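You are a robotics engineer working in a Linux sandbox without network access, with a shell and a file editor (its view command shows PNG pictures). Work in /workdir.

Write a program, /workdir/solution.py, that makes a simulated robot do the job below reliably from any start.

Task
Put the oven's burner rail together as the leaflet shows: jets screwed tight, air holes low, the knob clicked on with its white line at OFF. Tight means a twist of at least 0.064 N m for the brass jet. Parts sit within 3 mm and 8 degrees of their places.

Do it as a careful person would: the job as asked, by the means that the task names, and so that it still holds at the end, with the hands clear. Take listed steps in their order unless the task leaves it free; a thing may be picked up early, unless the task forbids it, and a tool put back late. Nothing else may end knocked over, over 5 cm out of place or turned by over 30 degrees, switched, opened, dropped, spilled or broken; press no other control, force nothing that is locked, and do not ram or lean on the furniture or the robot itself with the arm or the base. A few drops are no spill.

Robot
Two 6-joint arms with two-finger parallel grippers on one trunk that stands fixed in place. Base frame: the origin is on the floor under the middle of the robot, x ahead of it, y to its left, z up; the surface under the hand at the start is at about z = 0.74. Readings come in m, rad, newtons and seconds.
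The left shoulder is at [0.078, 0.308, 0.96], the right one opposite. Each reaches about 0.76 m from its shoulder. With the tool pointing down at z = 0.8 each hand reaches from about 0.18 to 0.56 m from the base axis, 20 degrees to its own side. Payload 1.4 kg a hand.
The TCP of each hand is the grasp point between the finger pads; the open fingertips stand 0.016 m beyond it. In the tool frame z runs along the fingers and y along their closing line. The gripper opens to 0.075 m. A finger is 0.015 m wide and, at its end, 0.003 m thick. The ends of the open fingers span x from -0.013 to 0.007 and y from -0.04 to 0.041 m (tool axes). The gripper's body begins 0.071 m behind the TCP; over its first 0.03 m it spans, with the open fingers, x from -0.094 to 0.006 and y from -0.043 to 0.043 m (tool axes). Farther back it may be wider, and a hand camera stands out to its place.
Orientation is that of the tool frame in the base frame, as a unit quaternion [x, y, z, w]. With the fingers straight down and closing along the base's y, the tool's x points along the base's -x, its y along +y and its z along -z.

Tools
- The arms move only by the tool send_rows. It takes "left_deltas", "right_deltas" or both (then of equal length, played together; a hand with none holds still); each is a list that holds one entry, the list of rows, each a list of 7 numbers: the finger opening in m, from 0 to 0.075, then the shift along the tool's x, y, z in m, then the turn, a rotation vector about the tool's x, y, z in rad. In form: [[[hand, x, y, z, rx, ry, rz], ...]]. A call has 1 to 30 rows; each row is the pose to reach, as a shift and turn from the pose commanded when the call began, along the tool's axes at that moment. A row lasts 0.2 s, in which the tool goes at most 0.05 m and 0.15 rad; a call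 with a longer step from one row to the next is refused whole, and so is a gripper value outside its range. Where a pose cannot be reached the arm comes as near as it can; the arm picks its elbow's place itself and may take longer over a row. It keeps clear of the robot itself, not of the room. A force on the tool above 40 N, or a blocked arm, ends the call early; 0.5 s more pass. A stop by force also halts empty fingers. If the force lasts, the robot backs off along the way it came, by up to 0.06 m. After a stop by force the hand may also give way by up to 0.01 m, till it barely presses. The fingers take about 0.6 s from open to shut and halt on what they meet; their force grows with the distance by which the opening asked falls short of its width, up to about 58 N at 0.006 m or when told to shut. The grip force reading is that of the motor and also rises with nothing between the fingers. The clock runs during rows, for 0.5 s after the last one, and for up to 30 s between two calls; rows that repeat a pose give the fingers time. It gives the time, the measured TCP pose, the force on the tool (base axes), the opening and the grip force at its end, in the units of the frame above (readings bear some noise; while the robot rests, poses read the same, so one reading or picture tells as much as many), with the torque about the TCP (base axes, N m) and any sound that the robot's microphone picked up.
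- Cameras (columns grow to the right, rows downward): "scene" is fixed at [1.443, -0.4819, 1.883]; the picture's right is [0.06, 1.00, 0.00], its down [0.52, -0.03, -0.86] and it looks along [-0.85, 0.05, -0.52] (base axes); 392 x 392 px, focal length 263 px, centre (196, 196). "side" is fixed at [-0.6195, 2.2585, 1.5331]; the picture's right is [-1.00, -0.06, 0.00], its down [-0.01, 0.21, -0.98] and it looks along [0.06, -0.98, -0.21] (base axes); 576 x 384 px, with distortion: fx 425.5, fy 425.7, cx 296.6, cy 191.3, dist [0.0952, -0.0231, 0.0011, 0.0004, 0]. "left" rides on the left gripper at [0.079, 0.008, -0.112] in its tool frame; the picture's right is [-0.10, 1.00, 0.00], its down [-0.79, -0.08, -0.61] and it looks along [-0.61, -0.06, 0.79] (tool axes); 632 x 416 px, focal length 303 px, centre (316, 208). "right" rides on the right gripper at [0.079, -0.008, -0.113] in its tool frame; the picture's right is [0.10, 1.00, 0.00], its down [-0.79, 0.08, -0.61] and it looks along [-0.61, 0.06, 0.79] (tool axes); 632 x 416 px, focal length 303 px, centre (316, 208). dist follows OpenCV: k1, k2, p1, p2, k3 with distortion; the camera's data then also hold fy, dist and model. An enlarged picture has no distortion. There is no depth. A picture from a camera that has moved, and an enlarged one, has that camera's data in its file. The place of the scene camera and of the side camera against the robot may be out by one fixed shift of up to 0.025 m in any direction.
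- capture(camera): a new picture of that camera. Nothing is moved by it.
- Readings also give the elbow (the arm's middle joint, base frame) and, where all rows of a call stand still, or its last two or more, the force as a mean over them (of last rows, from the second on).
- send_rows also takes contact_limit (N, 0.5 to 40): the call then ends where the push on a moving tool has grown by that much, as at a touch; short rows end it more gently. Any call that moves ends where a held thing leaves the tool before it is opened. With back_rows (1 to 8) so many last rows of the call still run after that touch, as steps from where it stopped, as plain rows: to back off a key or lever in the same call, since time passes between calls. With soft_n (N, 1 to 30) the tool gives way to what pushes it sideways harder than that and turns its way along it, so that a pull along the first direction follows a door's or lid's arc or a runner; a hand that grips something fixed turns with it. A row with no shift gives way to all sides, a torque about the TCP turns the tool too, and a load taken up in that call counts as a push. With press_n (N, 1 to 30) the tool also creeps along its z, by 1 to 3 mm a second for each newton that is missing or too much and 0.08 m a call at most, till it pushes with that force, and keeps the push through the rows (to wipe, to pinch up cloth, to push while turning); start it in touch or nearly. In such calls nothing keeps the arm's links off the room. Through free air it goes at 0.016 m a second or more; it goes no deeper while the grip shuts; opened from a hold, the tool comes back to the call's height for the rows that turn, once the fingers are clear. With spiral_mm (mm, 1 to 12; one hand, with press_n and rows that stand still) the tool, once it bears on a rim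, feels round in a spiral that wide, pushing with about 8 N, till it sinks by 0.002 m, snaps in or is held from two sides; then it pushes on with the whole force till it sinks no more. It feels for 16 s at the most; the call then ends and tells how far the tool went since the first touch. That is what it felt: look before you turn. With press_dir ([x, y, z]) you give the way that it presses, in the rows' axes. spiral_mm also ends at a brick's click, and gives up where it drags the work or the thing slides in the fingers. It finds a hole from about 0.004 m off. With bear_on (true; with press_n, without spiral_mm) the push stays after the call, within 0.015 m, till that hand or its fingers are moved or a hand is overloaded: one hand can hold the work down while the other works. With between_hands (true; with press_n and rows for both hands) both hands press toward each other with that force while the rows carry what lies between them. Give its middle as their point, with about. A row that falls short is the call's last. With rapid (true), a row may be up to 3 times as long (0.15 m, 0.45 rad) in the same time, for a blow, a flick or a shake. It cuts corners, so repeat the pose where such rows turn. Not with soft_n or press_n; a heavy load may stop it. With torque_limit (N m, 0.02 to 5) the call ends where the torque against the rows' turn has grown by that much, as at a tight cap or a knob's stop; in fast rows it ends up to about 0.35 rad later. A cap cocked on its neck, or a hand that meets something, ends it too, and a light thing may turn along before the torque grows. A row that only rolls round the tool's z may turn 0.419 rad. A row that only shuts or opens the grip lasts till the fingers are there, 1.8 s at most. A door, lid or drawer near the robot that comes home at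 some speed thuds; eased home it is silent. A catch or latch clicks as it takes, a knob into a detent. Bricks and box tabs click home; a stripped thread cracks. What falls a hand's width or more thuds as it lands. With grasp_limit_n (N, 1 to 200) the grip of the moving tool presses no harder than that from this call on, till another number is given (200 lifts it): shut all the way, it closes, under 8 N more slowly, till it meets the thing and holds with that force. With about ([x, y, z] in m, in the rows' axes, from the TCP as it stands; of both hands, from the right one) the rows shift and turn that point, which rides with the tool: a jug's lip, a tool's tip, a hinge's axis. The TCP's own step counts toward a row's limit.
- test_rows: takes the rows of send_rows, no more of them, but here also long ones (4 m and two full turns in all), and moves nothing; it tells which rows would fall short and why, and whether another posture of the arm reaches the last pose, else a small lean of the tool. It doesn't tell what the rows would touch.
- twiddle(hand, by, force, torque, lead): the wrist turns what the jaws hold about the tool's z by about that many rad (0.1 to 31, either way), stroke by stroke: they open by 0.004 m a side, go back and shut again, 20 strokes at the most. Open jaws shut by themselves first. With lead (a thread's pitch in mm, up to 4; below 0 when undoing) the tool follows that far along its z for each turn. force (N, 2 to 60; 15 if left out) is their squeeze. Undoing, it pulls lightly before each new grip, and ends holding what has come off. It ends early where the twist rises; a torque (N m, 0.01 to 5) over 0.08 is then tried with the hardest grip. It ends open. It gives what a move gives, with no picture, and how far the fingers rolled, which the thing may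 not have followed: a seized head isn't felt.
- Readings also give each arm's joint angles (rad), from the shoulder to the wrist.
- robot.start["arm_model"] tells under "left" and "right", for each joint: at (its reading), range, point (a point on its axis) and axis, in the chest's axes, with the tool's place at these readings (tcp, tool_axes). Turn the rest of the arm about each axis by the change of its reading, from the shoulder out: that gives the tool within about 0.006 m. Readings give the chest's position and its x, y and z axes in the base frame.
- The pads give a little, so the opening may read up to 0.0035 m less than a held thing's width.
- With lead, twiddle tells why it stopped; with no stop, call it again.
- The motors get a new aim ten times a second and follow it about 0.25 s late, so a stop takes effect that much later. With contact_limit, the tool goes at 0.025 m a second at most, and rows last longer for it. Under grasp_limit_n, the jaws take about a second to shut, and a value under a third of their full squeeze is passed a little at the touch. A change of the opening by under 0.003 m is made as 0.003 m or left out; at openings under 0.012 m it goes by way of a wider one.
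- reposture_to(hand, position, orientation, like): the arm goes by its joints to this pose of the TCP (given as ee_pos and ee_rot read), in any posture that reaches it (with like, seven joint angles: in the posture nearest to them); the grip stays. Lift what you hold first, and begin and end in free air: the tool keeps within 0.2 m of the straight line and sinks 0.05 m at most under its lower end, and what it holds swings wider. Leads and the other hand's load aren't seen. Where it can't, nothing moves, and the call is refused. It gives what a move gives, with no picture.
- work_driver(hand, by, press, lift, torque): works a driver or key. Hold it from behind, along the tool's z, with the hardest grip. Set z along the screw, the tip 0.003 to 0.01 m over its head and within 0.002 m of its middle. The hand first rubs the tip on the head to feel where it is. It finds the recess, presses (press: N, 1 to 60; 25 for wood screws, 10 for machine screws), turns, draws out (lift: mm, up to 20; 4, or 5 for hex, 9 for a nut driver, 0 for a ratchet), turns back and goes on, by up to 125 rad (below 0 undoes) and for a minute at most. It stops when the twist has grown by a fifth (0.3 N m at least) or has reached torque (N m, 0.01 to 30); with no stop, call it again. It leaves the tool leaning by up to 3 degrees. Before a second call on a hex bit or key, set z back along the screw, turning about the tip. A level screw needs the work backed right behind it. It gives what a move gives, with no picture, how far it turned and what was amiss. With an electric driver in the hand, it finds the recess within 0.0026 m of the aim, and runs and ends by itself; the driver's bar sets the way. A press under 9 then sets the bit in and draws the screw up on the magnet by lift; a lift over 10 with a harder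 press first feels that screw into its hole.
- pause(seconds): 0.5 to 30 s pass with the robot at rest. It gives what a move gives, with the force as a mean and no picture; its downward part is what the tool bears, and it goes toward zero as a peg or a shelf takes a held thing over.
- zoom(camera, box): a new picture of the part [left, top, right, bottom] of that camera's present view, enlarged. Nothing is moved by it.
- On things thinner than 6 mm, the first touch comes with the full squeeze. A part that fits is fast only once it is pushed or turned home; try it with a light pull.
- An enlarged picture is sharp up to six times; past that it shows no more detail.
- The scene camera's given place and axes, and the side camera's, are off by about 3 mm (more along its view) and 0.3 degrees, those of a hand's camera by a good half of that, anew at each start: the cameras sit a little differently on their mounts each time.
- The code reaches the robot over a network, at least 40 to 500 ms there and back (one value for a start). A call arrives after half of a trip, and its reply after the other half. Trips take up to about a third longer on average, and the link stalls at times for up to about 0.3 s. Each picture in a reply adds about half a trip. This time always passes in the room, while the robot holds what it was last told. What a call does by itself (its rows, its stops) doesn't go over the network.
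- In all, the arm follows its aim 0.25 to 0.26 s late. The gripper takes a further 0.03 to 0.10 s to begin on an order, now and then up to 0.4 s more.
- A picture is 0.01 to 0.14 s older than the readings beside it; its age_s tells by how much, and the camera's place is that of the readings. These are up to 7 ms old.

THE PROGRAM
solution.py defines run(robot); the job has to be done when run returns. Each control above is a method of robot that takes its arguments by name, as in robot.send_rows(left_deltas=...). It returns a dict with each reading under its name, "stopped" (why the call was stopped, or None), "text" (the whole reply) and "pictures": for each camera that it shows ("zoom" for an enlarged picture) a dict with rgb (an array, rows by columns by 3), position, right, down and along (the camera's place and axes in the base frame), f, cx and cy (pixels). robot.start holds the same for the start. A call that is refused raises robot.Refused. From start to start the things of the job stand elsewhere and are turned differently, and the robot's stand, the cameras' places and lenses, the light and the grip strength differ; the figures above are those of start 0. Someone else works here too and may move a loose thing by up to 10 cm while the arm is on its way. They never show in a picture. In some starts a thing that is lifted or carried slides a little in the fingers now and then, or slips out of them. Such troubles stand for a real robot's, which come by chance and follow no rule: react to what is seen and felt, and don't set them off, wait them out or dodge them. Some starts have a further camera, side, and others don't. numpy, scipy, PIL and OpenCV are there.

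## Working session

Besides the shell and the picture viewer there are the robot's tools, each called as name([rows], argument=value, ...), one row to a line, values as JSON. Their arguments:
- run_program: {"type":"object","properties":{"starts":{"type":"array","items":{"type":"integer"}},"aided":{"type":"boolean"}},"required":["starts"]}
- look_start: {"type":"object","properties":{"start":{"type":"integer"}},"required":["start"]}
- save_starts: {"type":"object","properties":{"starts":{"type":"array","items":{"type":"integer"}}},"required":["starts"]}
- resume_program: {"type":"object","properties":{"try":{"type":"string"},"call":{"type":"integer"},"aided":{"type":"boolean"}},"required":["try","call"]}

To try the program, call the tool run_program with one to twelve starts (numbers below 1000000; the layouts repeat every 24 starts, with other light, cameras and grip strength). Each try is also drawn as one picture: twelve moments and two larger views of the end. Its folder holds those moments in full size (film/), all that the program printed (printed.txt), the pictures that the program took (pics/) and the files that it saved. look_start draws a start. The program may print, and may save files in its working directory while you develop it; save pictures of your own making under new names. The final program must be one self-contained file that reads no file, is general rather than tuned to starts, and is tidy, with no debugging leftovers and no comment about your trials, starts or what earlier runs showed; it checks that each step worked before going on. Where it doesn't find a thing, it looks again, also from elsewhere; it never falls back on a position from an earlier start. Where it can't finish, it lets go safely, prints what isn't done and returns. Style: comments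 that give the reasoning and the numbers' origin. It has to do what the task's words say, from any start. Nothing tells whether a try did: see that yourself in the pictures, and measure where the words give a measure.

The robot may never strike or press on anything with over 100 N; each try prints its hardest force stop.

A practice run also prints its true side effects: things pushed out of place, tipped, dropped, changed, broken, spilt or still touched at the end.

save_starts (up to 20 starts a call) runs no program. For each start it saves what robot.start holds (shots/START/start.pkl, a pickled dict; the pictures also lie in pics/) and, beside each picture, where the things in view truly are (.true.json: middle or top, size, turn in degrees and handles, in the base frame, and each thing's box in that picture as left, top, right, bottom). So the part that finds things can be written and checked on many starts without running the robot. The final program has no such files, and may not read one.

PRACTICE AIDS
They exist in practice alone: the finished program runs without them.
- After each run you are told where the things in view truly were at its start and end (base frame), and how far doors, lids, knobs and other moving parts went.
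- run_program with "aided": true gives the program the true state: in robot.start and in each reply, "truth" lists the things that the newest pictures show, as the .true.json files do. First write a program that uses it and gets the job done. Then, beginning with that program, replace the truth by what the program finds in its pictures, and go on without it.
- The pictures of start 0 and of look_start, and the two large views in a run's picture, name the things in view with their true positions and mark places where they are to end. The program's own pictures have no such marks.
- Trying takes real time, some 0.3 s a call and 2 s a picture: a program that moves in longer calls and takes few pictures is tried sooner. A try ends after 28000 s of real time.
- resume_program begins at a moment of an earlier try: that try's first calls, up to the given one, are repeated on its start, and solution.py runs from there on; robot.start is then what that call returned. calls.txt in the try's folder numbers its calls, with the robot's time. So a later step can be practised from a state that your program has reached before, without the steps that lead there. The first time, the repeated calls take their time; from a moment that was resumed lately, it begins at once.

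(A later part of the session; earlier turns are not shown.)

```bash
cd /workdir; cat src/d_arm.py
```

```text
# ---------------------------------------------------------------------------- the arms

JOINTS = [0, 1, 3, 4, 5, 6]      # entry 2 of the seven readings never moves
# Measured on the arm: the joints' springs (N m/rad); how far each joint trails its aim before it
# overcomes its friction, and how far it sags (rad), with the hand 0.3 m and 0.6 m from the shoulder.
STIFFNESS = np.array([80, 80, 80, 10, 10, 10])
PLAY = np.array([[5, 17, 14, 10, 10, 9], [6, 25, 18, 15, 12, 10]]) * 1e-3
SAG = np.array([[0, 2.5, 3.5, -1, 0, 0], [0, 3.3, 6.5, -1, 0, 0]]) * 1e-3
# A shake's first swing, in units of the play. Signs and sizes are such that the TCP stays nearly still.
SWING = np.array([2.3, 1.85, -2.4, 2.4, 2.3, 2.3])


class Mishap(Exception):
    """A step didn't work out; the job looks again and tries anew."""


def pointing(azimuth, tilt):
    """Hand orientation: fingers tilted from straight down toward the azimuth, with the
    camera on the opposite side and the closing line level."""
    return turn(UP * azimuth) @ turn(-EY * tilt) @ np.diag([-1.0, 1.0, -1.0])


class Kinematics:
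    """The arm of arm_model: a yaw joint, three parallel pitch joints, a side swing, a roll."""

    def __init__(self, start, side):
        model, chest = start["arm_model"][side], np.array(start["chest position"])
        self.at, self.limits = np.array(model["at"])[JOINTS], np.array(model["range"])[JOINTS]
        self.points, self.axes = np.array(model["point"])[JOINTS] + chest, unit(np.array(model["axis"])[JOINTS])
        self.tool = Pose(model["tcp"] + chest, Rotation.from_matrix(np.array(model["tool_axes"]).T).as_matrix())
        self.base, pitch, swing, roll = self.points[0], self.axes[1], self.axes[4], self.axes[5]
        self.out = np.cross(pitch, UP)
        wrist = self.points[5] + roll * ((self.points[4] - self.points[5]) @ roll)
        self.wrist = self.tool.inv() @ wrist
        # The pitch joints work in one plane; there, points are written as up + i * outward.
        flat = [(x - self.base) @ (UP + 1j * self.out) for x in (*self.points[1:4], wrist)]
        self.shoulder, self.links = flat[0], np.diff(flat)
        self.frame = np.array([pitch, swing, np.cross(pitch, swing)]).T
        self.roll_sign = np.sign(self.frame[:, 2] @ roll)
        self.swing_zero = np.arcsin(self.roll_sign * roll @ pitch)
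        self.to_frame = self.tool.R.T @ turn(swing * self.swing_zero) @ self.frame

    def forward(self, q):
        """The tool's pose and its Jacobian."""
        chain, axes, points = Pose(), [], []
        for axis, point, R in zip(self.axes, self.points, turn(self.axes * (q - self.at)[:, None])):
            axes.append(chain.R @ axis)
            points.append(chain @ point)
            chain = chain @ Pose(point - R @ point, R)
        pose = chain @ self.tool
        return pose, np.vstack([np.cross(axes, pose.p - points).T, np.transpose(axes)])

    def inverse(self, pose):
        """Joint angles for a pose, elbow up; None if it is too far."""
        w = pose @ self.wrist - self.base
        yaw = wrap(heading(w) - heading(self.out))
        M = self.frame.T @ turn(-yaw * UP) @ pose.R @ self.to_frame
        pitch, swing, roll = np.arctan2(-M[1, 2], M[2, 2]), np.arcsin(np.clip(M[0, 2], -1, 1)), np.arctan2(-M[0, 1], M[0, 0])
        a, b, c = self.links
        target = w[2] + 1j * np.hypot(w[0], w[1]) - c * np.exp(1j * pitch) - self.shoulder
        cos = (abs(target) ** 2 - abs(a) ** 2 - abs(b) ** 2) / (2 * abs(a) * abs(b))
        if abs(cos) > 1:
            return None
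        elbow = np.arccos(cos) - np.angle(b / a)
        shoulder = np.angle(target / (a + b * np.exp(1j * elbow)))
        q = self.at + (yaw * self.axes[0, 2], shoulder, elbow, pitch - shoulder - elbow, swing - self.swing_zero, roll * self.roll_sign)
        q[5] = wrap(q[5])
        return q

    def leeway(self, q):
        """Angle to the nearest joint limit. The controller falls short with the elbow under
        0.4 rad from straight; the last three bounds were fitted to where it reports that the
        arm would meet the robot's body."""
        if q is None:
            return -1.0
        return min((q - self.limits[:, 0]).min(), (self.limits[:, 1] - q).min(), (q[2] - 0.4) / 2,
                   2.6 - q[2] + min(q[1], 0), 2.6 - q[:3] @ (1, 0.6, 0.65), 1.25 - q[0])

    def within_limits(self, q):
        return np.clip(q, self.limits[:, 0] + 0.01, self.limits[:, 1] - 0.01)


class Calibration:
    """Kalman filter for how far each hand truly is from its readings, and for where the rail
    lies. The rail lies level on the table, so each sight of it tells about both."""

    # Per arm: joint offsets, their change per rad, the pitch joints' sag, a shift of the tool.
    PRIOR = np.r_[np.array([0.7, 1.5, 1.5, 2, 1.5, 3.5]) * DEG, np.full(6, 0.7 * DEG), np.full(3, 1 * DEG), np.full(3, 2 * MM)]
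    REST = spread_of(1.5, 0.5)   # what this model leaves unexplained
    SLOT = {"left": slice(3, 21), "right": slice(21, 39)}

    def __init__(self):
        self.state = np.zeros(39)
        self.cov = np.diag(np.r_[0, 0, 0, self.PRIOR, self.PRIOR] ** 2)
        self.rail, self.sighted = None, set()

    def basis(self, arm, q):
        pose, J = arm.kin.forward(q)
        bend = np.cumsum(q[1:4])
        sag = np.r_[np.sin(bend[0]) - 0.5, np.sin(bend[1]) - 0.9, np.tanh(3 * (2.7 - bend[2]))]
        return np.hstack([J, J * (q - (0.3, 0.5, 1.5, 0.8, 1.6, 0)), J[:, 1:4] * sag, np.vstack([pose.R, np.zeros((3, 3))])])

    def error(self, arm, q):
        return self.basis(arm, q) @ self.state[self.SLOT[arm.side]]

    def release_rail(self, pose):
        """The rail is first seen at about this pose, or has moved there."""
        self.rail = Pose((*pose.p[:2], TABLE), turn(UP * heading(pose.R[:, 0])))
        self.cov[:3], self.cov[:, :3] = 0, 0
        self.cov[:3, :3] = np.diag([0.05, 0.05, 0.3]) ** 2

    def expect(self, arm):
        """How a sight of the rail from the arm's present pose depends on the state, and its covariance."""
        lever = np.eye(6)
        lever[:3, 3:] = np.cross(self.rail.p - arm.pose.p, np.eye(3))
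        H = np.zeros((6, len(self.state)))
        H[:, self.SLOT[arm.side]] = lever @ self.basis(arm, arm.q)
        H[(0, 1, 5), (0, 1, 2)] = -1
        return H, H @ self.cov @ H.T + lever @ self.REST @ lever.T

    def observe(self, arm, seen):
        """Take in a Fit of the rail from the arm's present pose."""
        self.sighted.add(arm.side)
        miss = None if self.rail is None else self.rail.minus(seen.pose)
        if miss is None or miss @ np.linalg.solve(self.expect(arm)[1] + seen.cov, miss) > 30:
            self.release_rail(seen.pose)
        (H, spread), miss = self.expect(arm), self.rail.minus(seen.pose)
        gain = self.cov @ H.T @ np.linalg.inv(spread + seen.cov)
        self.state += gain @ miss
        self.cov -= gain @ H @ self.cov
        self.rail = self.rail.nudged(np.r_[self.state[:2], 0, 0, 0, self.state[2]])
        self.state[:3] = 0


class Arm:
    """One arm, moved in true poses; `read` and `aim` are in the motors' own terms."""

    def __init__(self, robot, side, calibration):
        self.robot, self.side, self.calibration = robot, side, calibration
        self.kin = Kinematics(robot.start, side)
        self.snapped = False   # whether a click has been heard
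        self.still = True
        self.take(robot.start)
        self.aim, self.grip = self.read, 0.075
        self.load, self.trim = 0.0, np.zeros(6)   # weight in the fingers (N); what SAG has been seen to leave out
        picture = robot.start["pictures"][side]
        self.mount = self.read.inv() @ camera_pose(picture)
        self.lens = {key: picture[key] for key in ("f", "cx", "cy")} | {"rgb": picture["rgb"]}

    def take(self, reply):
        self.reply = reply
        self.snapped |= "snap" in reply.get("text", "")
        self.read = Pose(reply[self.side + "_ee_pos"], Rotation.from_quat(reply[self.side + "_ee_rot"]).as_matrix())
        self.q = np.array(reply[self.side + "_joint angles"])[JOINTS]
        self.opening = reply[self.side + "_opening"]
        self.force = np.array(reply[self.side + "_contact_force"])
        self.torque = np.array(reply[self.side + "_torque"])

    @property
    def pose(self):
        return self.read.nudged(self.calibration.error(self, self.q))

    def joints_for(self, pose):
        """Readings at which the hand truly has this pose; None if out of reach."""
        q = self.kin.inverse(pose)
        for _ in range(2):
            if q is not None:
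                q = self.kin.inverse(pose.nudged(-self.calibration.error(self, q)))
        return q

    def reach(self, pose):
        q = self.joints_for(pose)
        if q is None:
            raise Mishap("the way is out of reach")
        return self.kin.within_limits(q)

    def pose_at(self, q):
        return self.kin.forward(q)[0].nudged(self.calibration.error(self, q))

    def send(self, aims, **options):
        """Play rows that go through these aims. Gives whether the torque limit ended them."""
        for first in range(0, len(aims), 30):
            chunk = aims[first:first + 30]
            steps = [self.aim.inv() @ aim for aim in chunk]
            rows = [[self.grip, *step.p.tolist(), *turn_vector(step.R).tolist()] for step in steps]
            try:
                reply = self.robot.send_rows(**{self.side + "_deltas": [rows]}, **options)
            except self.robot.Refused as refusal:
                raise Mishap(f"rows were refused: {refusal}") from None
            self.take(reply)
            self.aim, self.still = chunk[-1], False
            stop = reply["stopped"] or "out of reach" in reply["text"] and "the arm fell short"
            if stop:
                self.aim_anew()
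                if "torque grew" in stop:
                    return True
                raise Mishap(stop)
        return False

    def rest(self):
        """When a call returns, the soft arm is still creeping by a millimetre or more."""
        if not self.still:
            self.take(self.robot.pause(seconds=0.6))
            self.still = True

    def aim_anew(self):
        """Rows count from the robot's aim, and after a stop that lies some degrees from the
        reading. A move to where the hand already is makes it known again."""
        self.aim = self.read
        with contextlib.suppress(self.robot.Refused):
            self.take(self.robot.reposture_to(hand=self.side, position=self.read.p.tolist(), like=self.reply[self.side + "_joint angles"],
                                              orientation=Rotation.from_matrix(self.read.R).as_quat().tolist()))

    def aims_for(self, qs, step=0.04):
        """Aims for a row of joint vectors, with more put in where a row would be too long."""
        # The model is tied to the readings here, so that its small errors drop out.
        here = self.kin.inverse(self.aim)
        aims, last, last_q = [], self.aim, self.q if here is None else here
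        for q in map(self.kin.within_limits, qs):
            far = self.kin.forward(q)[0].minus(last)
            n = int(max(np.linalg.norm(far[:3]) / step, np.linalg.norm(far[3:]) / 0.125)) + 1
            aims += [self.kin.forward(last_q + (q - last_q) * k / n)[0] for k in range(1, n + 1)]
            last, last_q = aims[-1], q
        return aims

    def braced(self, q, push=0.0):
        """The joints' aims that hold them at q while the pads push down with a force (N), and
        their play there. An aim that merely lay lower would swing the soft wrist aside."""
        pose, J = self.kin.forward(q)
        far = np.clip(np.linalg.norm((pose.p - self.kin.base)[:2]) / 0.3 - 1, 0, 1)
        force = UP * (self.load - push)
        lead = J.T @ np.r_[force, np.cross(pose.R @ PAD, force)] / STIFFNESS
        return q + lead - self.trim - (1 - far, far) @ SAG, (1 - far, far) @ PLAY

    def follow(self, qs, push=0.0, **options):
        """Go through joint vectors, each joint's aim leading by what its friction holds it back.
        A downward push (N) is taken off again at the end."""
        leads = 0.85 * np.clip(np.diff([self.kin.inverse(self.read), *qs], axis=0) / 0.004, -1, 1)
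        aims = [self.braced(q, push) for q in qs] + [self.braced(qs[-1])] * (2 if push else 1)
        return self.send(self.aims_for([q + play * leads[min(k, len(qs) - 1)] for k, (q, play) in enumerate(aims)]), **options)

    def straight(self, goal, step=0.02, start=None):
        """Joint vectors along the straight way to a true pose."""
        start = start or self.pose
        way = goal.minus(start)
        n = int(max(np.linalg.norm(way[:3]) / step, np.linalg.norm(way[3:]) / 0.12)) + 1
        return [self.reach(start.nudged(way * k / n)) for k in range(1, n + 1)]

    def settle(self, goal, across=np.inf, height=np.inf):
        """Come to rest at a true pose in free air; try again while more than across or height (m) off.
        Friction would leave the hand up to 10 mm short. Aims that swing to and fro by a little more
        than the play, and less each time, centre the joints to about a millimetre."""
        for _ in range(5):
            *way, q = self.straight(goal, 0.012)
            aim, play = self.braced(q)
            swings = [aim + play * (SWING + (1.15 * np.sign(SWING) - SWING) * k / 7) * (-1) ** k for k in range(8) for _ in range(2)]
            self.send(self.aims_for([self.braced(x)[0] for x in way] + [aim, *swings, aim]))
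            self.rest()
            off = self.pose.p - goal.p
            DEBUG('settle', self, goal, q)
            self.trim += 0.25 * np.clip(self.kin.inverse(self.read) - q, -0.02, 0.02)
            excess = max(np.hypot(*off[:2]) - across, abs(off[2]) - height)
            if excess < 0:
                break
        if excess > 2.5 * MM:
            raise Mishap("the hand doesn't come to its place")

    def press(self, stages):
        """Push down through stages of (true pose, force in N). The shake lets the joints give way to
        whatever guides the part. The push is taken off at the end, so nothing springs when the fingers open."""
        qs = []
        for pose, push in stages:
            aim, play = self.braced(self.reach(pose), push)
            qs += [aim + 0.85 * play * SWING * sign for sign in (1, 1, -1, -1)]
        rest = self.braced(self.reach(pose))[0]
        self.send(self.aims_for([*qs, aim, aim, rest, rest]))

    def set_grip(self, opening, force=None):
        self.grip = float(opening)
        return self.send([self.aim], **({"grasp_limit_n": force} if force else {}))

    def view_from(self, pose):
        """What a picture from this true pose would cover; it has no pixels of its own."""
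        return View(self.lens, pose @ self.mount, pose, self.opening)

    def look(self, point=None, radius=None):
        """A picture: whole, or enlarged to show radius (m) about a point."""
        self.rest()
        if point is None:
            picture = self.robot.capture(camera=self.side)["pictures"][self.side]
        else:
            whole = self.view_from(self.pose)
            # Past six times an enlargement shows no more detail.
            half = whole.extent / 2 * np.clip(radius / whole.pixel_size(point) / (whole.extent[1] / 2), 1 / 6, 1)
            mid = np.clip(whole.pixels(point), half, whole.extent - half)
            box = np.round(np.r_[mid - half, mid + half]).astype(int).tolist()
            picture = self.robot.zoom(camera=self.side, box=box)["pictures"]["zoom"]
        self.read = camera_pose(picture) @ self.mount.inv()
        return View(picture, self.pose @ self.mount, self.pose, self.opening)


def camera_pose(picture):
    axes = np.array([picture["right"], picture["down"], picture["along"]]).T
    return Pose(picture["position"], Rotation.from_matrix(axes).as_matrix())
```

```bash
cd /workdir; cat src/f_planner.py
```

```text
# ---------------------------------------------------------------------------- choosing poses

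AZIMUTHS = np.arange(-180, 180, 15) * DEG
TILTS = np.array([-45, -38, -32, -20, -10, 0, 10, 20, 28, 35, 40, 45, 52, 58]) * DEG
STROKE_STEP = 7 * DEG
SPARE = 18 * MM    # the fingers open this much wider than a part
SKEW = 20 * DEG    # in a tight spot, the fingers may come this much askew to a part
RAKE = 25 * MM     # so far from a wall, a finger fits behind a part
MOVE = 4.0         # the cost of one more pick and place, against 0 to 1 for a cramped pose


def opening_for(width):
    return min(width + SPARE, 0.075)


def tilt_of(hand):
    return np.arctan2(-hand.R[2, 0], -hand.R[2, 2])


class Seat:
    """Where a part belongs on the rail. foot: where it rests when put on. guide: how far the stud,
    jet, tube or shaft then reaches into it. home: where it ends, if it is driven on from there."""

    def __init__(self, name, shape, foot, guide, home=None, base=None):
        self.name, self.shape, self.foot, self.guide, self.base = name, shape, foot, guide, base
        self.home = foot if home is None else home
        self.part, self.done, self.misses = None, False, 0

    def pose(self, rail):
        return rail @ Pose(self.home if self.done else self.foot)


class Hold:
    """A part in a hand: its width between the fingers, whether it is round there, and by how much
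    the closing fingers turn it into line."""

    def __init__(self, arm, part, hand, width, rolls, skew):
        self.arm, self.part, self.shape, self.width, self.rolls, self.skew = arm, part, part.shape, width, rolls, skew
        self.close_at(hand)

    def close_at(self, hand):
        """Its pose in the tool frame: now, and when the fingers closed."""
        self.pose = self.taken = hand.inv() @ self.part.pose.swung(UP * self.skew, hand @ PAD)

    def slack(self):
        """How far the part could slide down and still be held: a tube, until its upper end is at the pads."""
        return max(self.shape.height - (self.taken.inv() @ PAD)[2], 0.0) * (self.shape in TUBES)

    def key(self):
        """Holds with the same key lead to the same hand poses."""
        axes = self.pose.R[:, 2 if self.shape.round else 1:]
        return (self.arm.side, *np.round(axes.ravel() * 20), *np.round(self.pose.p / (3 * MM)))


class Planner:
    """Finds hand poses that are in reach and clear of everything, and ranks them by a cost."""

    def __init__(self, world, arms):
        self.world, self.arms = world, arms
        self.troubled = []   # (arm, joint vector) at which something has gone wrong
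        self.rested = []     # Parts as they rested before they were only set down again

    def cost(self, arm, hand, opening, rise=0.0):
        """inf for a pose that can't be taken, or can't be reached from rise (m) above."""
        if hand.p[0] < 0.205 or arm.kin.leeway(arm.kin.inverse(hand)) < -0.1:   # nearer, the hand meets the trunk
            return np.inf
        q = arm.joints_for(hand)
        leeway = arm.kin.leeway(q)
        if leeway > 0.05 and rise:
            leeway = min(leeway, arm.kin.leeway(arm.joints_for(hand.shifted(UP * rise))) + 0.02)
        if leeway <= 0.05:
            return np.inf
        rooms = self.world.hand_rooms(hand, opening)
        if rooms.min() < 0:
            return np.inf
        trouble = sum(max(1.5 - 2.5 * np.abs(q - bad).max(), 0) for user, bad in self.troubled if user is arm)
        # At a tilt of 20 degrees the camera sees under what the hand holds, and still looks down on it.
        return ((np.maximum(1 - rooms / 0.015, 0) ** 2).sum() + max(1 - leeway / 0.25, 0) + trouble
                + 0.5 * abs(tilt_of(hand) - 20 * DEG) + 0.1 * abs(q[5]))

    def allows(self, arm, hand, opening):
        """A looser test, for a pose that was planned and has since been corrected by sight."""
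        return arm.kin.leeway(arm.joints_for(hand)) > 0.01 and self.world.hand_rooms(hand, opening)[1:].min() > -2 * MM

    def picks(self, part, skews=(0.0,)):
        """(cost, hand pose, Hold) for the ways to pick a part up, cheapest first."""
        shape, pose, skin, best = part.shape, part.pose, part.pose @ part.shape.skin, {}
        standing, floor = abs(elevation(pose)) > 75 * DEG, max(skin[:, 2].min(), TABLE)
        for height, width, across in shape.holds:
            # The closing line is level, and square to the part's axis.
            if standing and across is None:
                # Upright, the knob's skirt is too low for the fingertips; they would ride up onto the fin.
                azimuths = AZIMUTHS if shape.round or elevation(pose) < 0 else []
            elif standing or across is None:
                azimuths = heading(np.cross(pose.R @ across, UP) if standing else pose.R[:, 2]) + np.array([0, np.pi])
            else:
                continue
            for arm, azimuth, skew, tilt in itertools.product(self.arms, azimuths, skews, TILTS):
                R = pointing(azimuth + skew, tilt)
                hand = Pose(pose @ (UP * height) - R @ PAD, R)
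                hand = hand.shifted(UP * max(floor + 3.5 * MM - (hand @ TIPS)[:, 2].min(), 0))
                cost = self.cost(arm, hand, opening_for(width), clearing(hand, part))
                if np.isfinite(cost):   # the last look at it is from just above
                    cost += 8 * max(screened(skin, hand @ CAMERA + UP * clearing(hand, part), self.world.things(part)).mean() - 0.2, 0)
                hold = Hold(arm, part, hand, width, across is None, skew)
                if cost < best.get(hold.key(), (np.inf,))[0]:
                    best[hold.key()] = cost, hand, hold
        return sorted(best.values(), key=lambda pick: pick[0])

    def raking(self, part):
        """(Hold, hand pose, shift from there) by which one of the open fingers rolls a lying part away from
        what it lies against. None unless it is walled in, that is, moving other parts wouldn't free it."""
        with self.world.without(self.world.loose()):
            if not part.shape.round or abs(elevation(part.pose)) > 30 * DEG or self.picks(part):
                return None
        ways = []
        with self.world.without([part]):
            for away in np.outer((1, -1), unit(np.cross(part.pose.R[:, 2], UP))):
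                freed = Part(part.shape, part.pose.shifted(away * RAKE))
                if self.world.rooms(freed.pose @ part.shape.skin + UP * 3 * MM, np.zeros(len(part.shape.skin))).min() > 0:
                    for cost, hand, hold in self.picks(freed):
                        end = hand.shifted(away * SPARE / 2 + UP * 3 * MM)
                        for lift in np.arange(0, 2 * part.shape.radius + 4 * MM, 2 * MM):   # the finger starts over the wall
                            pull = away * RAKE - UP * lift
                            more = sum(self.cost(hold.arm, pose, opening_for(hold.width), 0.03) for pose in (end.shifted(-pull), end))
                            ways.append((cost + more + lift / (4 * MM), hold, end.shifted(-pull), pull))
        cost, *way = min(ways, key=lambda way: way[0], default=[np.inf])
        return way if np.isfinite(cost) else None

    def mounting(self, hold, seat):
        """(cost, hand pose) of the best way to put a held part on its seat; inf if there is none."""
        hands = [self.world.rail @ Pose(seat.foot, turn(UP * a)) @ hold.pose.inv() for a in (AZIMUTHS if hold.shape.round else [0])]
        if not -25 * DEG < tilt_of(hands[0]) < 47 * DEG:
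            return np.inf, None
        costs = np.array([self.cost(hold.arm, hand, opening_for(hold.width), seat.guide + 0.03) for hand in hands])
        return costs.min(), hands[costs.argmin()]

    def strokes(self, seat):
        """(arm, hand poses of one clockwise stroke about a jet). An upright hand only rolls; where
        the jet is too far for that, a tilted one swings about it. The longer the stroke the better."""
        best, point = (0, None, None), self.world.rail @ seat.home + UP * 14 * MM
        for arm, tilt in itertools.product(self.arms, np.array([0, 10, 20, 28, 35, 40, 45]) * DEG):
            axes = [pointing(heading(point - arm.kin.base) - k * STROKE_STEP, tilt) for k in range(-22, 23)]
            hands = [Pose(point - R @ PAD, R) for R in axes]
            costs = np.array([self.cost(arm, hand, opening_for(2 * JET.radius), 0.03) for hand in hands])
            for first, steps in itertools.product(range(len(hands)), range(3, 23)):
                merit = steps / (1 + tilt) / (4 + costs[first:first + steps + 1].max())
                if first + steps < len(hands) and merit > best[0]:
                    best = merit, arm, hands[first:first + steps + 1]
        if not best[0]:
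            raise Mishap("no room to turn the " + seat.name)
        return best[1:]

    def spots(self, arm, part, seat, near):
        """(cost, point) for roomy places on the table, from where the work can go on."""
        points, room = self.world.bare_spots(part)
        goal = self.world.rail @ seat.foot
        nearest = min(self.arms, key=lambda other: np.linalg.norm(other.kin.base - goal))
        costs = 2 * np.linalg.norm((points - near)[:, :2], axis=1) + np.maximum(1 - (room - part.shape.size) / 0.06, 0)
        for user in (arm, nearest):
            # Between 0.28 and 0.42 m from the shoulder a hand can tilt both ways.
            costs += 8 * np.maximum(np.abs(np.linalg.norm((points - user.kin.base)[:, :2], axis=1) - 0.35) - 0.07, 0)
        costs[room < part.shape.radius + 0.025] = np.inf
        for _ in range(10):
            k = costs.argmin()
            if np.isfinite(costs[k]):
                yield costs[k], points[k]
            costs[np.linalg.norm(points - points[k], axis=1) < 0.05] = np.inf

    def settings(self, hold, spot):
        """(cost, hand pose, Part as it would then rest) for the ways to set a held part down at a spot.
        One that lies takes a move more to stand up, and half the time another."""
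        shape, found = hold.shape, []
        lying = KNOB.rests[1, 0] if shape is KNOB and abs(hold.pose.R[1, 1]) > 0.7 else 0.0   # with its fin level, it tips onto that
        for tilt in TILTS:
            rise = elevation(Pose(R=pointing(0, tilt)) @ hold.pose)
            stands = rise > 90 * DEG - shape.lean
            fall = (90 * DEG if stands else lying) - rise
            if stands or -20 * DEG < fall < 10 * DEG:
                for azimuth in AZIMUTHS:
                    pose = shape.resting(spot, pointing(azimuth, tilt) @ hold.pose.R)
                    hand, axis = pose @ hold.pose.inv(), pose.R[:, 2]
                    if (hand @ TIPS)[:, 2].min() < spot[2] + 2 * MM:
                        hand = hand.shifted(UP * (spot[2] + 2 * MM - (hand @ TIPS)[:, 2].min()))
                    cost = self.cost(hold.arm, hand, opening_for(hold.width), 0.04) + 2 * abs(fall)
                    if np.isfinite(cost):
                        fallen = turn(unit(np.cross(axis, UP)) * fall) @ pose.R
                        found.append((cost + 1.5 * MOVE * (not stands), hand, Part(shape, shape.resting(spot, fallen))))
        return sorted(found, key=lambda setting: setting[0])

    def goes_on(self, part, seat):
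        """Whether the next move could mount this part or, if it lies, stand it up."""
        for _, _, hold in self.picks(part):
            if elevation(part.pose) > 75 * DEG:
                if np.isfinite(self.mounting(hold, seat)[0]):
                    return True
            elif any(elevation(then.pose) > 75 * DEG for _, _, then in self.settings(hold, np.r_[part.mid[:2], TABLE])):
                return True
        return False

    def setting(self, hold, seat, near, bound=np.inf, known=None):
        """(cost, hand pose, resting Part) of the best way to set a held part down, if it is below bound."""
        best, known = (bound, None, None), {} if known is None else known
        for spot_cost, spot in self.spots(hold.arm, hold.part, seat, near):
            if MOVE + spot_cost >= best[0]:
                break
            for cost, hand, then in self.settings(hold, spot):
                cost += MOVE + spot_cost
                if cost >= best[0]:
                    break
                axes = then.pose.R[:, 2 if hold.shape.round else 1:]
                key = (*spot, *np.round(axes.ravel() * 3))
                if key not in known:
                    known[key] = self.goes_on(then, seat)
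                # To put a part back as it has rested before would lead round in circles.
                repeats = sum(part.shape is then.shape and np.linalg.norm(part.mid - then.mid) < 0.04
                              and part.pose.R[:, 2] @ then.pose.R[:, 2] > 0.8 for part in (*self.rested, hold.part))
                cost += MOVE * (repeats + (not known[key]))
                if cost < best[0]:
                    best = cost, hand, then
        return best

    def plan(self, parts, seat, skews=(0.0,)):
        """(hand pose, Hold) for picking up the part that is easiest to bring on toward a seat."""
        picks = sorted((pick for part in parts for pick in self.picks(part, skews)), key=lambda pick: pick[0])
        best, chosen, known = np.inf, None, {}
        for direct in (True, False):
            for cost, hand, hold in picks:
                if cost + MOVE * (not direct) < best:
                    with self.world.without([hold.part]):
                        cost += (self.mounting(hold, seat) if direct else self.setting(hold, seat, hold.part.mid, best - cost, known))[0]
                    if cost < best - 1e-6:
                        best, chosen = cost, (hand, hold)
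        return chosen

    def lookouts(self, point, distance):
        """(arm, hand pose) from which a point shows beside the fingers, each from another side."""
        used = []
        for arm in sorted(self.arms, key=lambda arm: np.linalg.norm(arm.kin.base - point)):
            for azimuth in heading(point - arm.kin.base) + np.array([0, 50, -50, 100, -100, 30, -30]) * DEG:
                axes = (pointing(azimuth, tilt * DEG) for tilt in (10, 20, 0, 30, -15, 40))
                hands = (Pose(point - R[:, 2] * distance, R) for R in axes)
                clear = (h for h in hands if np.isfinite(self.cost(arm, h, 0.075)) and self.world.hand_rooms(h, 0.075).min() > 0.012)
                if all(abs(wrap(azimuth - other)) > 25 * DEG for other in used) and (hand := next(clear, None)):
                    used.append(azimuth)
                    yield arm, hand

    def route(self, arm, goal, hold=None):
        """Joint vectors to a pose: up, across as low as leaves 15 mm to spare, and down.
        If it can, it also leaves room for a held part to slide."""
        load, slack = (hold.pose @ hold.shape.skin, hold.slack()) if hold else (None, 0.0)
        start, opening, best = arm.pose, max(arm.grip, arm.opening), (-np.inf, None)
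        ends = min(self.world.hand_rooms(pose, opening, load).min() for pose in (start, goal))
        lowest = min(start.p[2], goal.p[2])
        if load is None and np.linalg.norm(start.p - goal.p) > 0.08:
            lowest = max(lowest, TABLE + 0.11)   # clear of a long tube, should someone have moved one
        for height in np.arange(lowest, TABLE + 0.31, 0.02):
            first, last = raised(arm, start, height), raised(arm, goal, height)
            try:
                up, down, qb = arm.straight(first, 0.025), arm.straight(goal, 0.025, last), arm.reach(last)
            except Mishap:
                continue
            qa = up[-1]
            # Rows of 0.1 rad keep the hand under 0.04 m a row.
            across = list(np.linspace(qa, qb, 2 + int(max(np.abs(qb - qa).max() / 0.11, np.linalg.norm(last.p - first.p) / 0.03))))
            least = [min(self.world.hand_rooms(arm.pose_at(q), opening, load).min() for q in leg) for leg in (across, up + down)]
            spare = min(least[0] - 0.015, least[1] - min(ends, 0.008) + 0.004)
            if min(spare, 0) >= best[0]:
                best = min(spare, 0), up + across + across[-1:] + down
            slack -= 0.02 * (spare >= 0)
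            if slack < 0:
                break
        if best[0] < -0.015:
            raise Mishap("no clear way for the hand")
        return best[1]


def clearing(hand, part):
    """How far above its hold a hand must be for its fingertips to clear the part."""
    return max((part.pose @ part.shape.skin)[:, 2].max() + 0.012 - (hand @ TIPS)[:, 2].min(), 0.025)


def raised(arm, pose, height):
    """A pose lifted to a height, and drawn toward the shoulder if it is out of reach up there."""
    if height <= pose.p[2]:
        return pose
    pose = pose.shifted(UP * (height - pose.p[2]))
    inward = level(heading(arm.kin.base - pose.p))
    poses = (pose.shifted(inward * d) for d in (0, 0.01, 0.02, 0.035, 0.05, 0.07, 0.1, -0.02, -0.05))
    return next((p for p in poses if arm.kin.leeway(arm.joints_for(p)) > 0.04), pose)
```

```bash
cd /workdir; cat src/g_scout.py
```

```text
# ---------------------------------------------------------------------------- finding things

GOOD = 0.5   # a thing that is there matches by 0.6 to 0.9, a wrong one by 0.4 at the most


class Scout:
    """Keeps the world up to date from the pictures of a hand that stands still."""

    def __init__(self, world):
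        self.world, self.calibration = world, world.calibration
        self.trail = {}    # where a part of each shape first went missing since one was last held
        self.doubts = []   # all places at which one went missing

    def missing(self):
        return [shape for shape, count in KIT.items() if sum(part.shape is shape for part in self.world.parts) < count]

    def forget(self, part):
        self.trail.setdefault(part.shape, part.mid)
        self.doubts.append(part.mid)
        if part in self.world.parts:
            self.world.parts.remove(part)

    def find_rail(self, view, shape):
        """The rail from scratch: the long yellow patch gives its line, the outline tells which way round."""
        fits = [Fit(None)]
        for u in blobs(view, "brass", [], (0.1, 0.3)):
            X = view.on_plane(u, TABLE + 0.03)
            along = heading(np.linalg.eigh(np.cov(X.T))[1][:, -1])
            for flip in (0, np.pi):
                axes = [turn(UP * (along + flip + a)) for a in np.arange(-12, 13, 3) * DEG]
                guesses = [Pose(X.mean(0) - R @ (0, 0.03, 0.03), R) for R in axes]
                fits.append(locate(view, shape, guesses, spread_of(np.array([40, 40, 12]), 3.5), 0.08))
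        return best_of(fits)

    def place_rail(self, arm, views, shape, others):
        """The rail near where the calibration expects it, which is trusted two thirds as far as it says."""
        rail, spread = self.world.rail, 1.5 ** 2 * self.calibration.expect(arm)[1]
        shift, swing = np.sqrt(spread.diagonal()[:3].sum()), np.sqrt(spread[5, 5])
        guesses = [rail.nudged(np.r_[0, 0, 0, 0, 0, a * swing]) for a in (0, -0.7, 0.7, -1.4, 1.4)]
        starts = search(views[0], shape, guesses, spread, np.clip(2 * shift, 0.02, 0.06), others)[:2]
        best = best_of(fit(views, shape, rail, spread, reach * MM, others, start) for start, reach in ((rail, 4), *((s, 6) for s in starts)))
        if best.match < 0.76:   # the search only slides the outline; the fit may have settled at a wrong distance
            sight = unit(best.pose.p - views[0].eye.p)
            best = best_of([best, *(fit(views, shape, rail, spread, 5 * MM, others, best.pose.shifted(sight * d * MM)) for d in (-8, 8))])
        return best

    def sight_rail(self, arm, views, held=()):
        """The rail's pose as these views show it, or None. From an ample view the calibration
        learns, which moves the hand's true pose; the views and the result are moved along."""
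        shape, others = self.world.assembly(), [*((part.shape, part.pose) for part in self.world.loose()), *held]
        seen, rail = Fit(None), self.world.rail
        # A tilted hand may see no more than the bar's end: enough to place a part, too little to learn from.
        ample = rail is None or len(views[0].outline(shape, rail, others)[0]) * 7 * views[0].pixel_size(rail.p) > 0.4
        if rail is not None and (ample or len(views) > 1):
            seen = self.place_rail(arm, views, shape, others)
        if ample and seen.match < GOOD:
            seen = best_of([seen, self.find_rail(views[0], shape)])
        DEBUG('rail', seen)
        if not ample or seen.match < GOOD:
            return seen.pose if seen.match > 0.8 * GOOD else None
        seen = fit(views, shape, seen.pose, spread_of(10, 3), 1.5 * MM, others)   # free of what was expected
        before = arm.pose
        self.calibration.observe(arm, seen)
        change = arm.pose @ before.inv()
        for view in views:
            view.eye, view.hand = change @ view.eye, change @ view.hand
        for part in self.world.parts:
            if part.seat:
                part.pose = part.seat.pose(self.world.rail)
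        return change @ seen.pose

    def read_mark(self, view, part):
        """The outline fits either way round; a jet's bore, a tube's air holes or the knob's white line tell which is right."""
        part.count(mark_vote(view, part.shape, part.pose))
        DEBUG('vote', part, part.votes)
        if part.votes < 0:
            part.pose, part.votes = part.pose @ part.shape.flip, -part.votes

    def locate_resting(self, view, shape, guesses, others):
        """A Fit of a part near guesses of how it rests. One that has fallen against the rail may lean on it."""
        leans = abs(elevation(guesses[0])) < 75 * DEG and RAIL.gap(self.world.rail.inv() @ guesses[0] @ shape.mid) < shape.size
        spread = spread_of(np.array([12, 12, 4]), np.array([7, 7, 5] if leans else [1.5, 1.5, 5]))
        return vetted(view, shape, locate(view, shape, guesses, spread, 0.02, others), others)

    def check(self, arm, part, view=None):
        """Whether a resting part is still about where it was; its pose is measured anew. Without
        a view, or if that leaves a doubt, an enlarged picture decides."""
        close = view is None
        view = view or arm.look(part.mid, part.shape.size + 0.02)
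        turns = [0] if part.shape.round and abs(elevation(part.pose)) > 75 * DEG else range(-16, 17, 4 if part.shape in TUBES else 8)
        found = self.locate_resting(view, part.shape, [part.pose.swung(UP * a * DEG, part.mid) for a in turns], self.world.things(part))
        DEBUG('check', part, found, close)
        if found.match < GOOD:
            return not close and self.check(arm, part)
        part.pose = found.pose
        if close:
            self.read_mark(view, part)
        return True

    def examine(self, arm, view, u, shapes, height, fallen):
        """A close look at what a pixel shows, if that may be a missing part of one of these shapes.
        height: of that point in the part. Gives (match, Part, close view) for the shape that fits best."""
        guesses = []
        for shape in shapes:
            spot = self.world.landing(view, u, height or shape.height)
            guesses += [(shape, lying_at(shape, [rest], spot)) for rest in (shape.rests if fallen or shape is JET else shape.rests[:1])]
        # What lies within the clutter is out of reach, or else a piece of it, or only pictured on the leaflet.
        if set(shapes).isdisjoint(self.missing()) or self.world.clutter_at(spot + UP * 0.02) <= 0:
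            return None
        close = arm.look(guesses[0][1][0] @ shapes[0].mid, shapes[0].size + 0.025)
        finds = []
        for shape, poses in guesses:
            found = self.locate_resting(close, shape, poses, self.world.things())
            # A piece of an outline fits almost anywhere; a lying tube has to show both its ends.
            least = 0.95 if lying_tube(shape, found.pose) else 0.5
            whole = found.count > 25 and close.open_to(found.pose @ shape.skin).mean() > least
            part = Part(shape, found.pose)
            finds.append((found.match * (whole and self.world.clutter_at(part.mid) > 0), part, close))
        DEBUG('identify', *(lambda f: (f[1], Fit(f[1].pose, None, f[0])))(max(finds, key=lambda find: find[0])))
        return max(finds, key=lambda find: find[0])

    def adopt(self, finds):
        """Add those of some examined parts that are missing and sure enough, the best first."""
        for match, part, view in sorted(filter(None, finds), key=lambda find: -find[0]):
            # The same thing is seen up to 25 mm apart from two sides, and a piece of a known part may pass for a smaller one.
            twin = any(other.shape is part.shape and np.linalg.norm(other.mid - part.mid) < 0.025 for other in self.world.parts)
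            own = silhouette(view, part.shape.solids, part.pose, 0)
            covered = any((own & silhouette(view, other.shape.solids, other.pose, 4 * MM)).sum() > 0.7 * own.sum() for other in self.world.parts)
            # Heads, knob and lying tubes match by over 0.7, and their look-alikes by up to 0.6. Where a
            # part has been given up before, it may have been one of those.
            doubts = sum(np.linalg.norm(place - part.mid) < 0.025 for place in self.doubts)
            sure = match > GOOD + 0.14 * (part.shape.radius > 0.015 or lying_tube(part.shape, part.pose)) + 0.06 * doubts
            if sure and part.shape in self.missing() and not twin and not covered:
                self.world.parts.append(part)
                self.read_mark(view, part)

    def discover(self, arm, view, thorough):
        """Look for the missing parts in a whole picture. If thorough, they may have fallen over."""
        things = self.world.things()
        finds = [self.examine(arm, view, u, TUBES, None, False) for u in mouths(view, things, 0.8 if thorough else 0.9)]
        # A tube on its side mirrors the room rather than the wood.
        for colour, shapes, least in [("red", [KNOB], 18), ("brass", BRASS, 10), ("grey", [LARGE_HEAD], 40), ("not wood", TUBES, 22)][:3 + thorough]:
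            for u in blobs(view, colour, things, (least * MM, shapes[0].height + 0.06)):
                finds.append(self.examine(arm, view, u.mean(0), shapes, 0.015, thorough))
        self.adopt(finds)
        for shape in self.missing() if thorough else []:
            self.adopt(self.trace(arm, view, shape))

    def trace(self, arm, view, shape):
        """What colour doesn't set apart, such as brass on the yellow bar, is sought by its outline
        alone: round where it was lost, and on the rail. The best few places are examined."""
        things, spread, last = self.world.things(), spread_of(np.array([50, 50, 8]), 4), self.trail.get(shape)
        spots = [] if last is None else [np.r_[last[:2] + 0.07 * np.array(way), TABLE] for way in ((0, 0), (1, 1), (1, -1), (-1, 1), (-1, -1))]
        spots += list(self.world.rail @ [*STUDS, *((x * MM, -25 * MM, 10 * MM) for x in (-90, -20, 100))])
        fits = [vetted(view, shape, fit([view], shape, pose, spread, 3.5 * grain(shape), things), things)
                for spot in spots if view.open_to(spot[None]).all()
                for pose in search(view, shape, lying_at(shape, shape.rests[:2], spot), spread, 0.05, things)[:5]]
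        alike, tried = next(group for group in (TUBES, BRASS, [shape]) if shape in group), []
        for found in sorted(fits, key=lambda found: -found.match):
            mid = found.pose @ shape.mid
            if found.match > 0.7 * GOOD and len(tried) < 5 and all(np.linalg.norm(mid - other) > 0.015 for other in tried):
                tried.append(mid)
                yield self.examine(arm, view, view.pixels(mid), alike, mid[2] - (found.pose @ shape.skin)[:, 2].min(), True)

    def scan(self, arm, thorough=False):
        """Bring all that a whole picture shows up to date; gives that picture."""
        view = arm.look()
        self.sight_rail(arm, [view])
        if arm.side in self.calibration.sighted:
            for part in self.world.loose():
                skin = part.pose @ part.shape.skin
                if np.linalg.norm(part.mid - view.eye.p) < 0.36 and view.open_to(skin, self.world.things(part)).mean() > 0.85:
                    if not self.check(arm, part, view):
                        self.forget(part)
            self.discover(arm, view, thorough)
        return view

    def measure_hold(self, view, hold):
        """Measure how a part lies in the fingers. One picture hardly tells its distance, but since it was
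        taken it can only have slid up or down, pivoted about the closing line or rolled about its axis."""
        R, axis = view.hand.R, view.hand.R @ hold.taken.R[:, 2]
        ways = [np.r_[UP * 4 * MM, 0, 0, 0], np.r_[R @ np.cross(EY, hold.taken.p - PAD), R @ EY] * 5 * DEG, np.r_[0, 0, 0, axis * 3 * DEG]]
        spread = spread_of(np.array([1, 2, 1]), 1, R) + sum(np.outer(way, way) for way in ways)
        rolled = spun(hold.shape, hold.taken) if hold.rolls else [hold.taken]
        slid = [pose @ Pose(-UP * slide) for pose in rolled for slide in np.arange(0, hold.slack() + MM, 0.017)]
        found, merit = Fit(None), -1
        for a in (0, -8, 8, -16, 16, -26, 26, -36, 36, -47, 47):
            if abs(a) <= 16 or found.match < 0.65:
                other = locate(view, hold.shape, [view.hand @ pose.swung(EY * a * DEG, PAD) for pose in slid], spread, 0.013)
                # Reflections on a short part can mimic a pivot, so one has to match clearly better.
                if other.match - 0.005 * min(abs(a), 20) > merit:
                    found, merit = other, other.match - 0.005 * min(abs(a), 20)
        if found.match < GOOD:   # it may be wedged askew
            other = locate(view, hold.shape, [view.hand @ pose for pose in slid], spread + spread_of(3, 4), 0.013)
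            found = other if other.match > found.match + 0.15 else found
        DEBUG('hold', hold, view.hand.inv() @ found.pose, found)
        if found.match < 0.8 * GOOD:
            raise Mishap(f"the {hold.shape.name} doesn't show in the fingers")
        hold.pose = view.hand.inv() @ found.pose
        hold.part.count(mark_vote(view, hold.shape, found.pose))

    def measure_seat(self, arm, seat, hold=None):
        """The pose that a part has when put on its seat, as seen from here; gives the close view too."""
        top = self.world.rail @ seat.foot + UP * seat.guide
        far = np.linalg.norm(arm.pose @ hold.pose @ hold.shape.mid - top) if hold else 0
        focus = (top + arm.pose @ hold.pose @ hold.shape.mid) / 2 if hold else self.world.rail @ (seat.foot + seat.shape.mid)
        views, held = [arm.look(), arm.look(focus, seat.shape.size + far / 2 + 0.008)], []
        if hold:
            self.measure_hold(views[1], hold)
            held = [(hold.shape, arm.pose @ hold.pose)]
        rail = self.sight_rail(arm, views, held)
        held = [(hold.shape, arm.pose @ hold.pose)] if hold else []
        target, sure = (rail or self.world.rail) @ Pose(seat.foot), rail is not None
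        if seat.base:
            # What the part goes onto is measured itself: a tube has play on its jet, and its mouth is far
            # above the rail. A steeply tilted hand sees nothing else.
            shape, base = seat.base.shape, seat.base.pose(rail or self.world.rail)
            others = [*held, *self.world.things(seat.base.part)[1:]]
            found = (fit(views[::-1], shape, base, spread_of(0.7, 0.7), 2 * MM, others) if sure
                     else locate(views[1], shape, [base], spread_of(4, 1), 0.012, others))
            DEBUG('base', found, base)
            if found.match > (0.7 if sure else 1) * GOOD:
                target, sure = Pose(found.pose @ (base.inv() @ target.p), target.R), True
        if not sure:
            raise Mishap("the rail doesn't show")
        return target, views[1]
```

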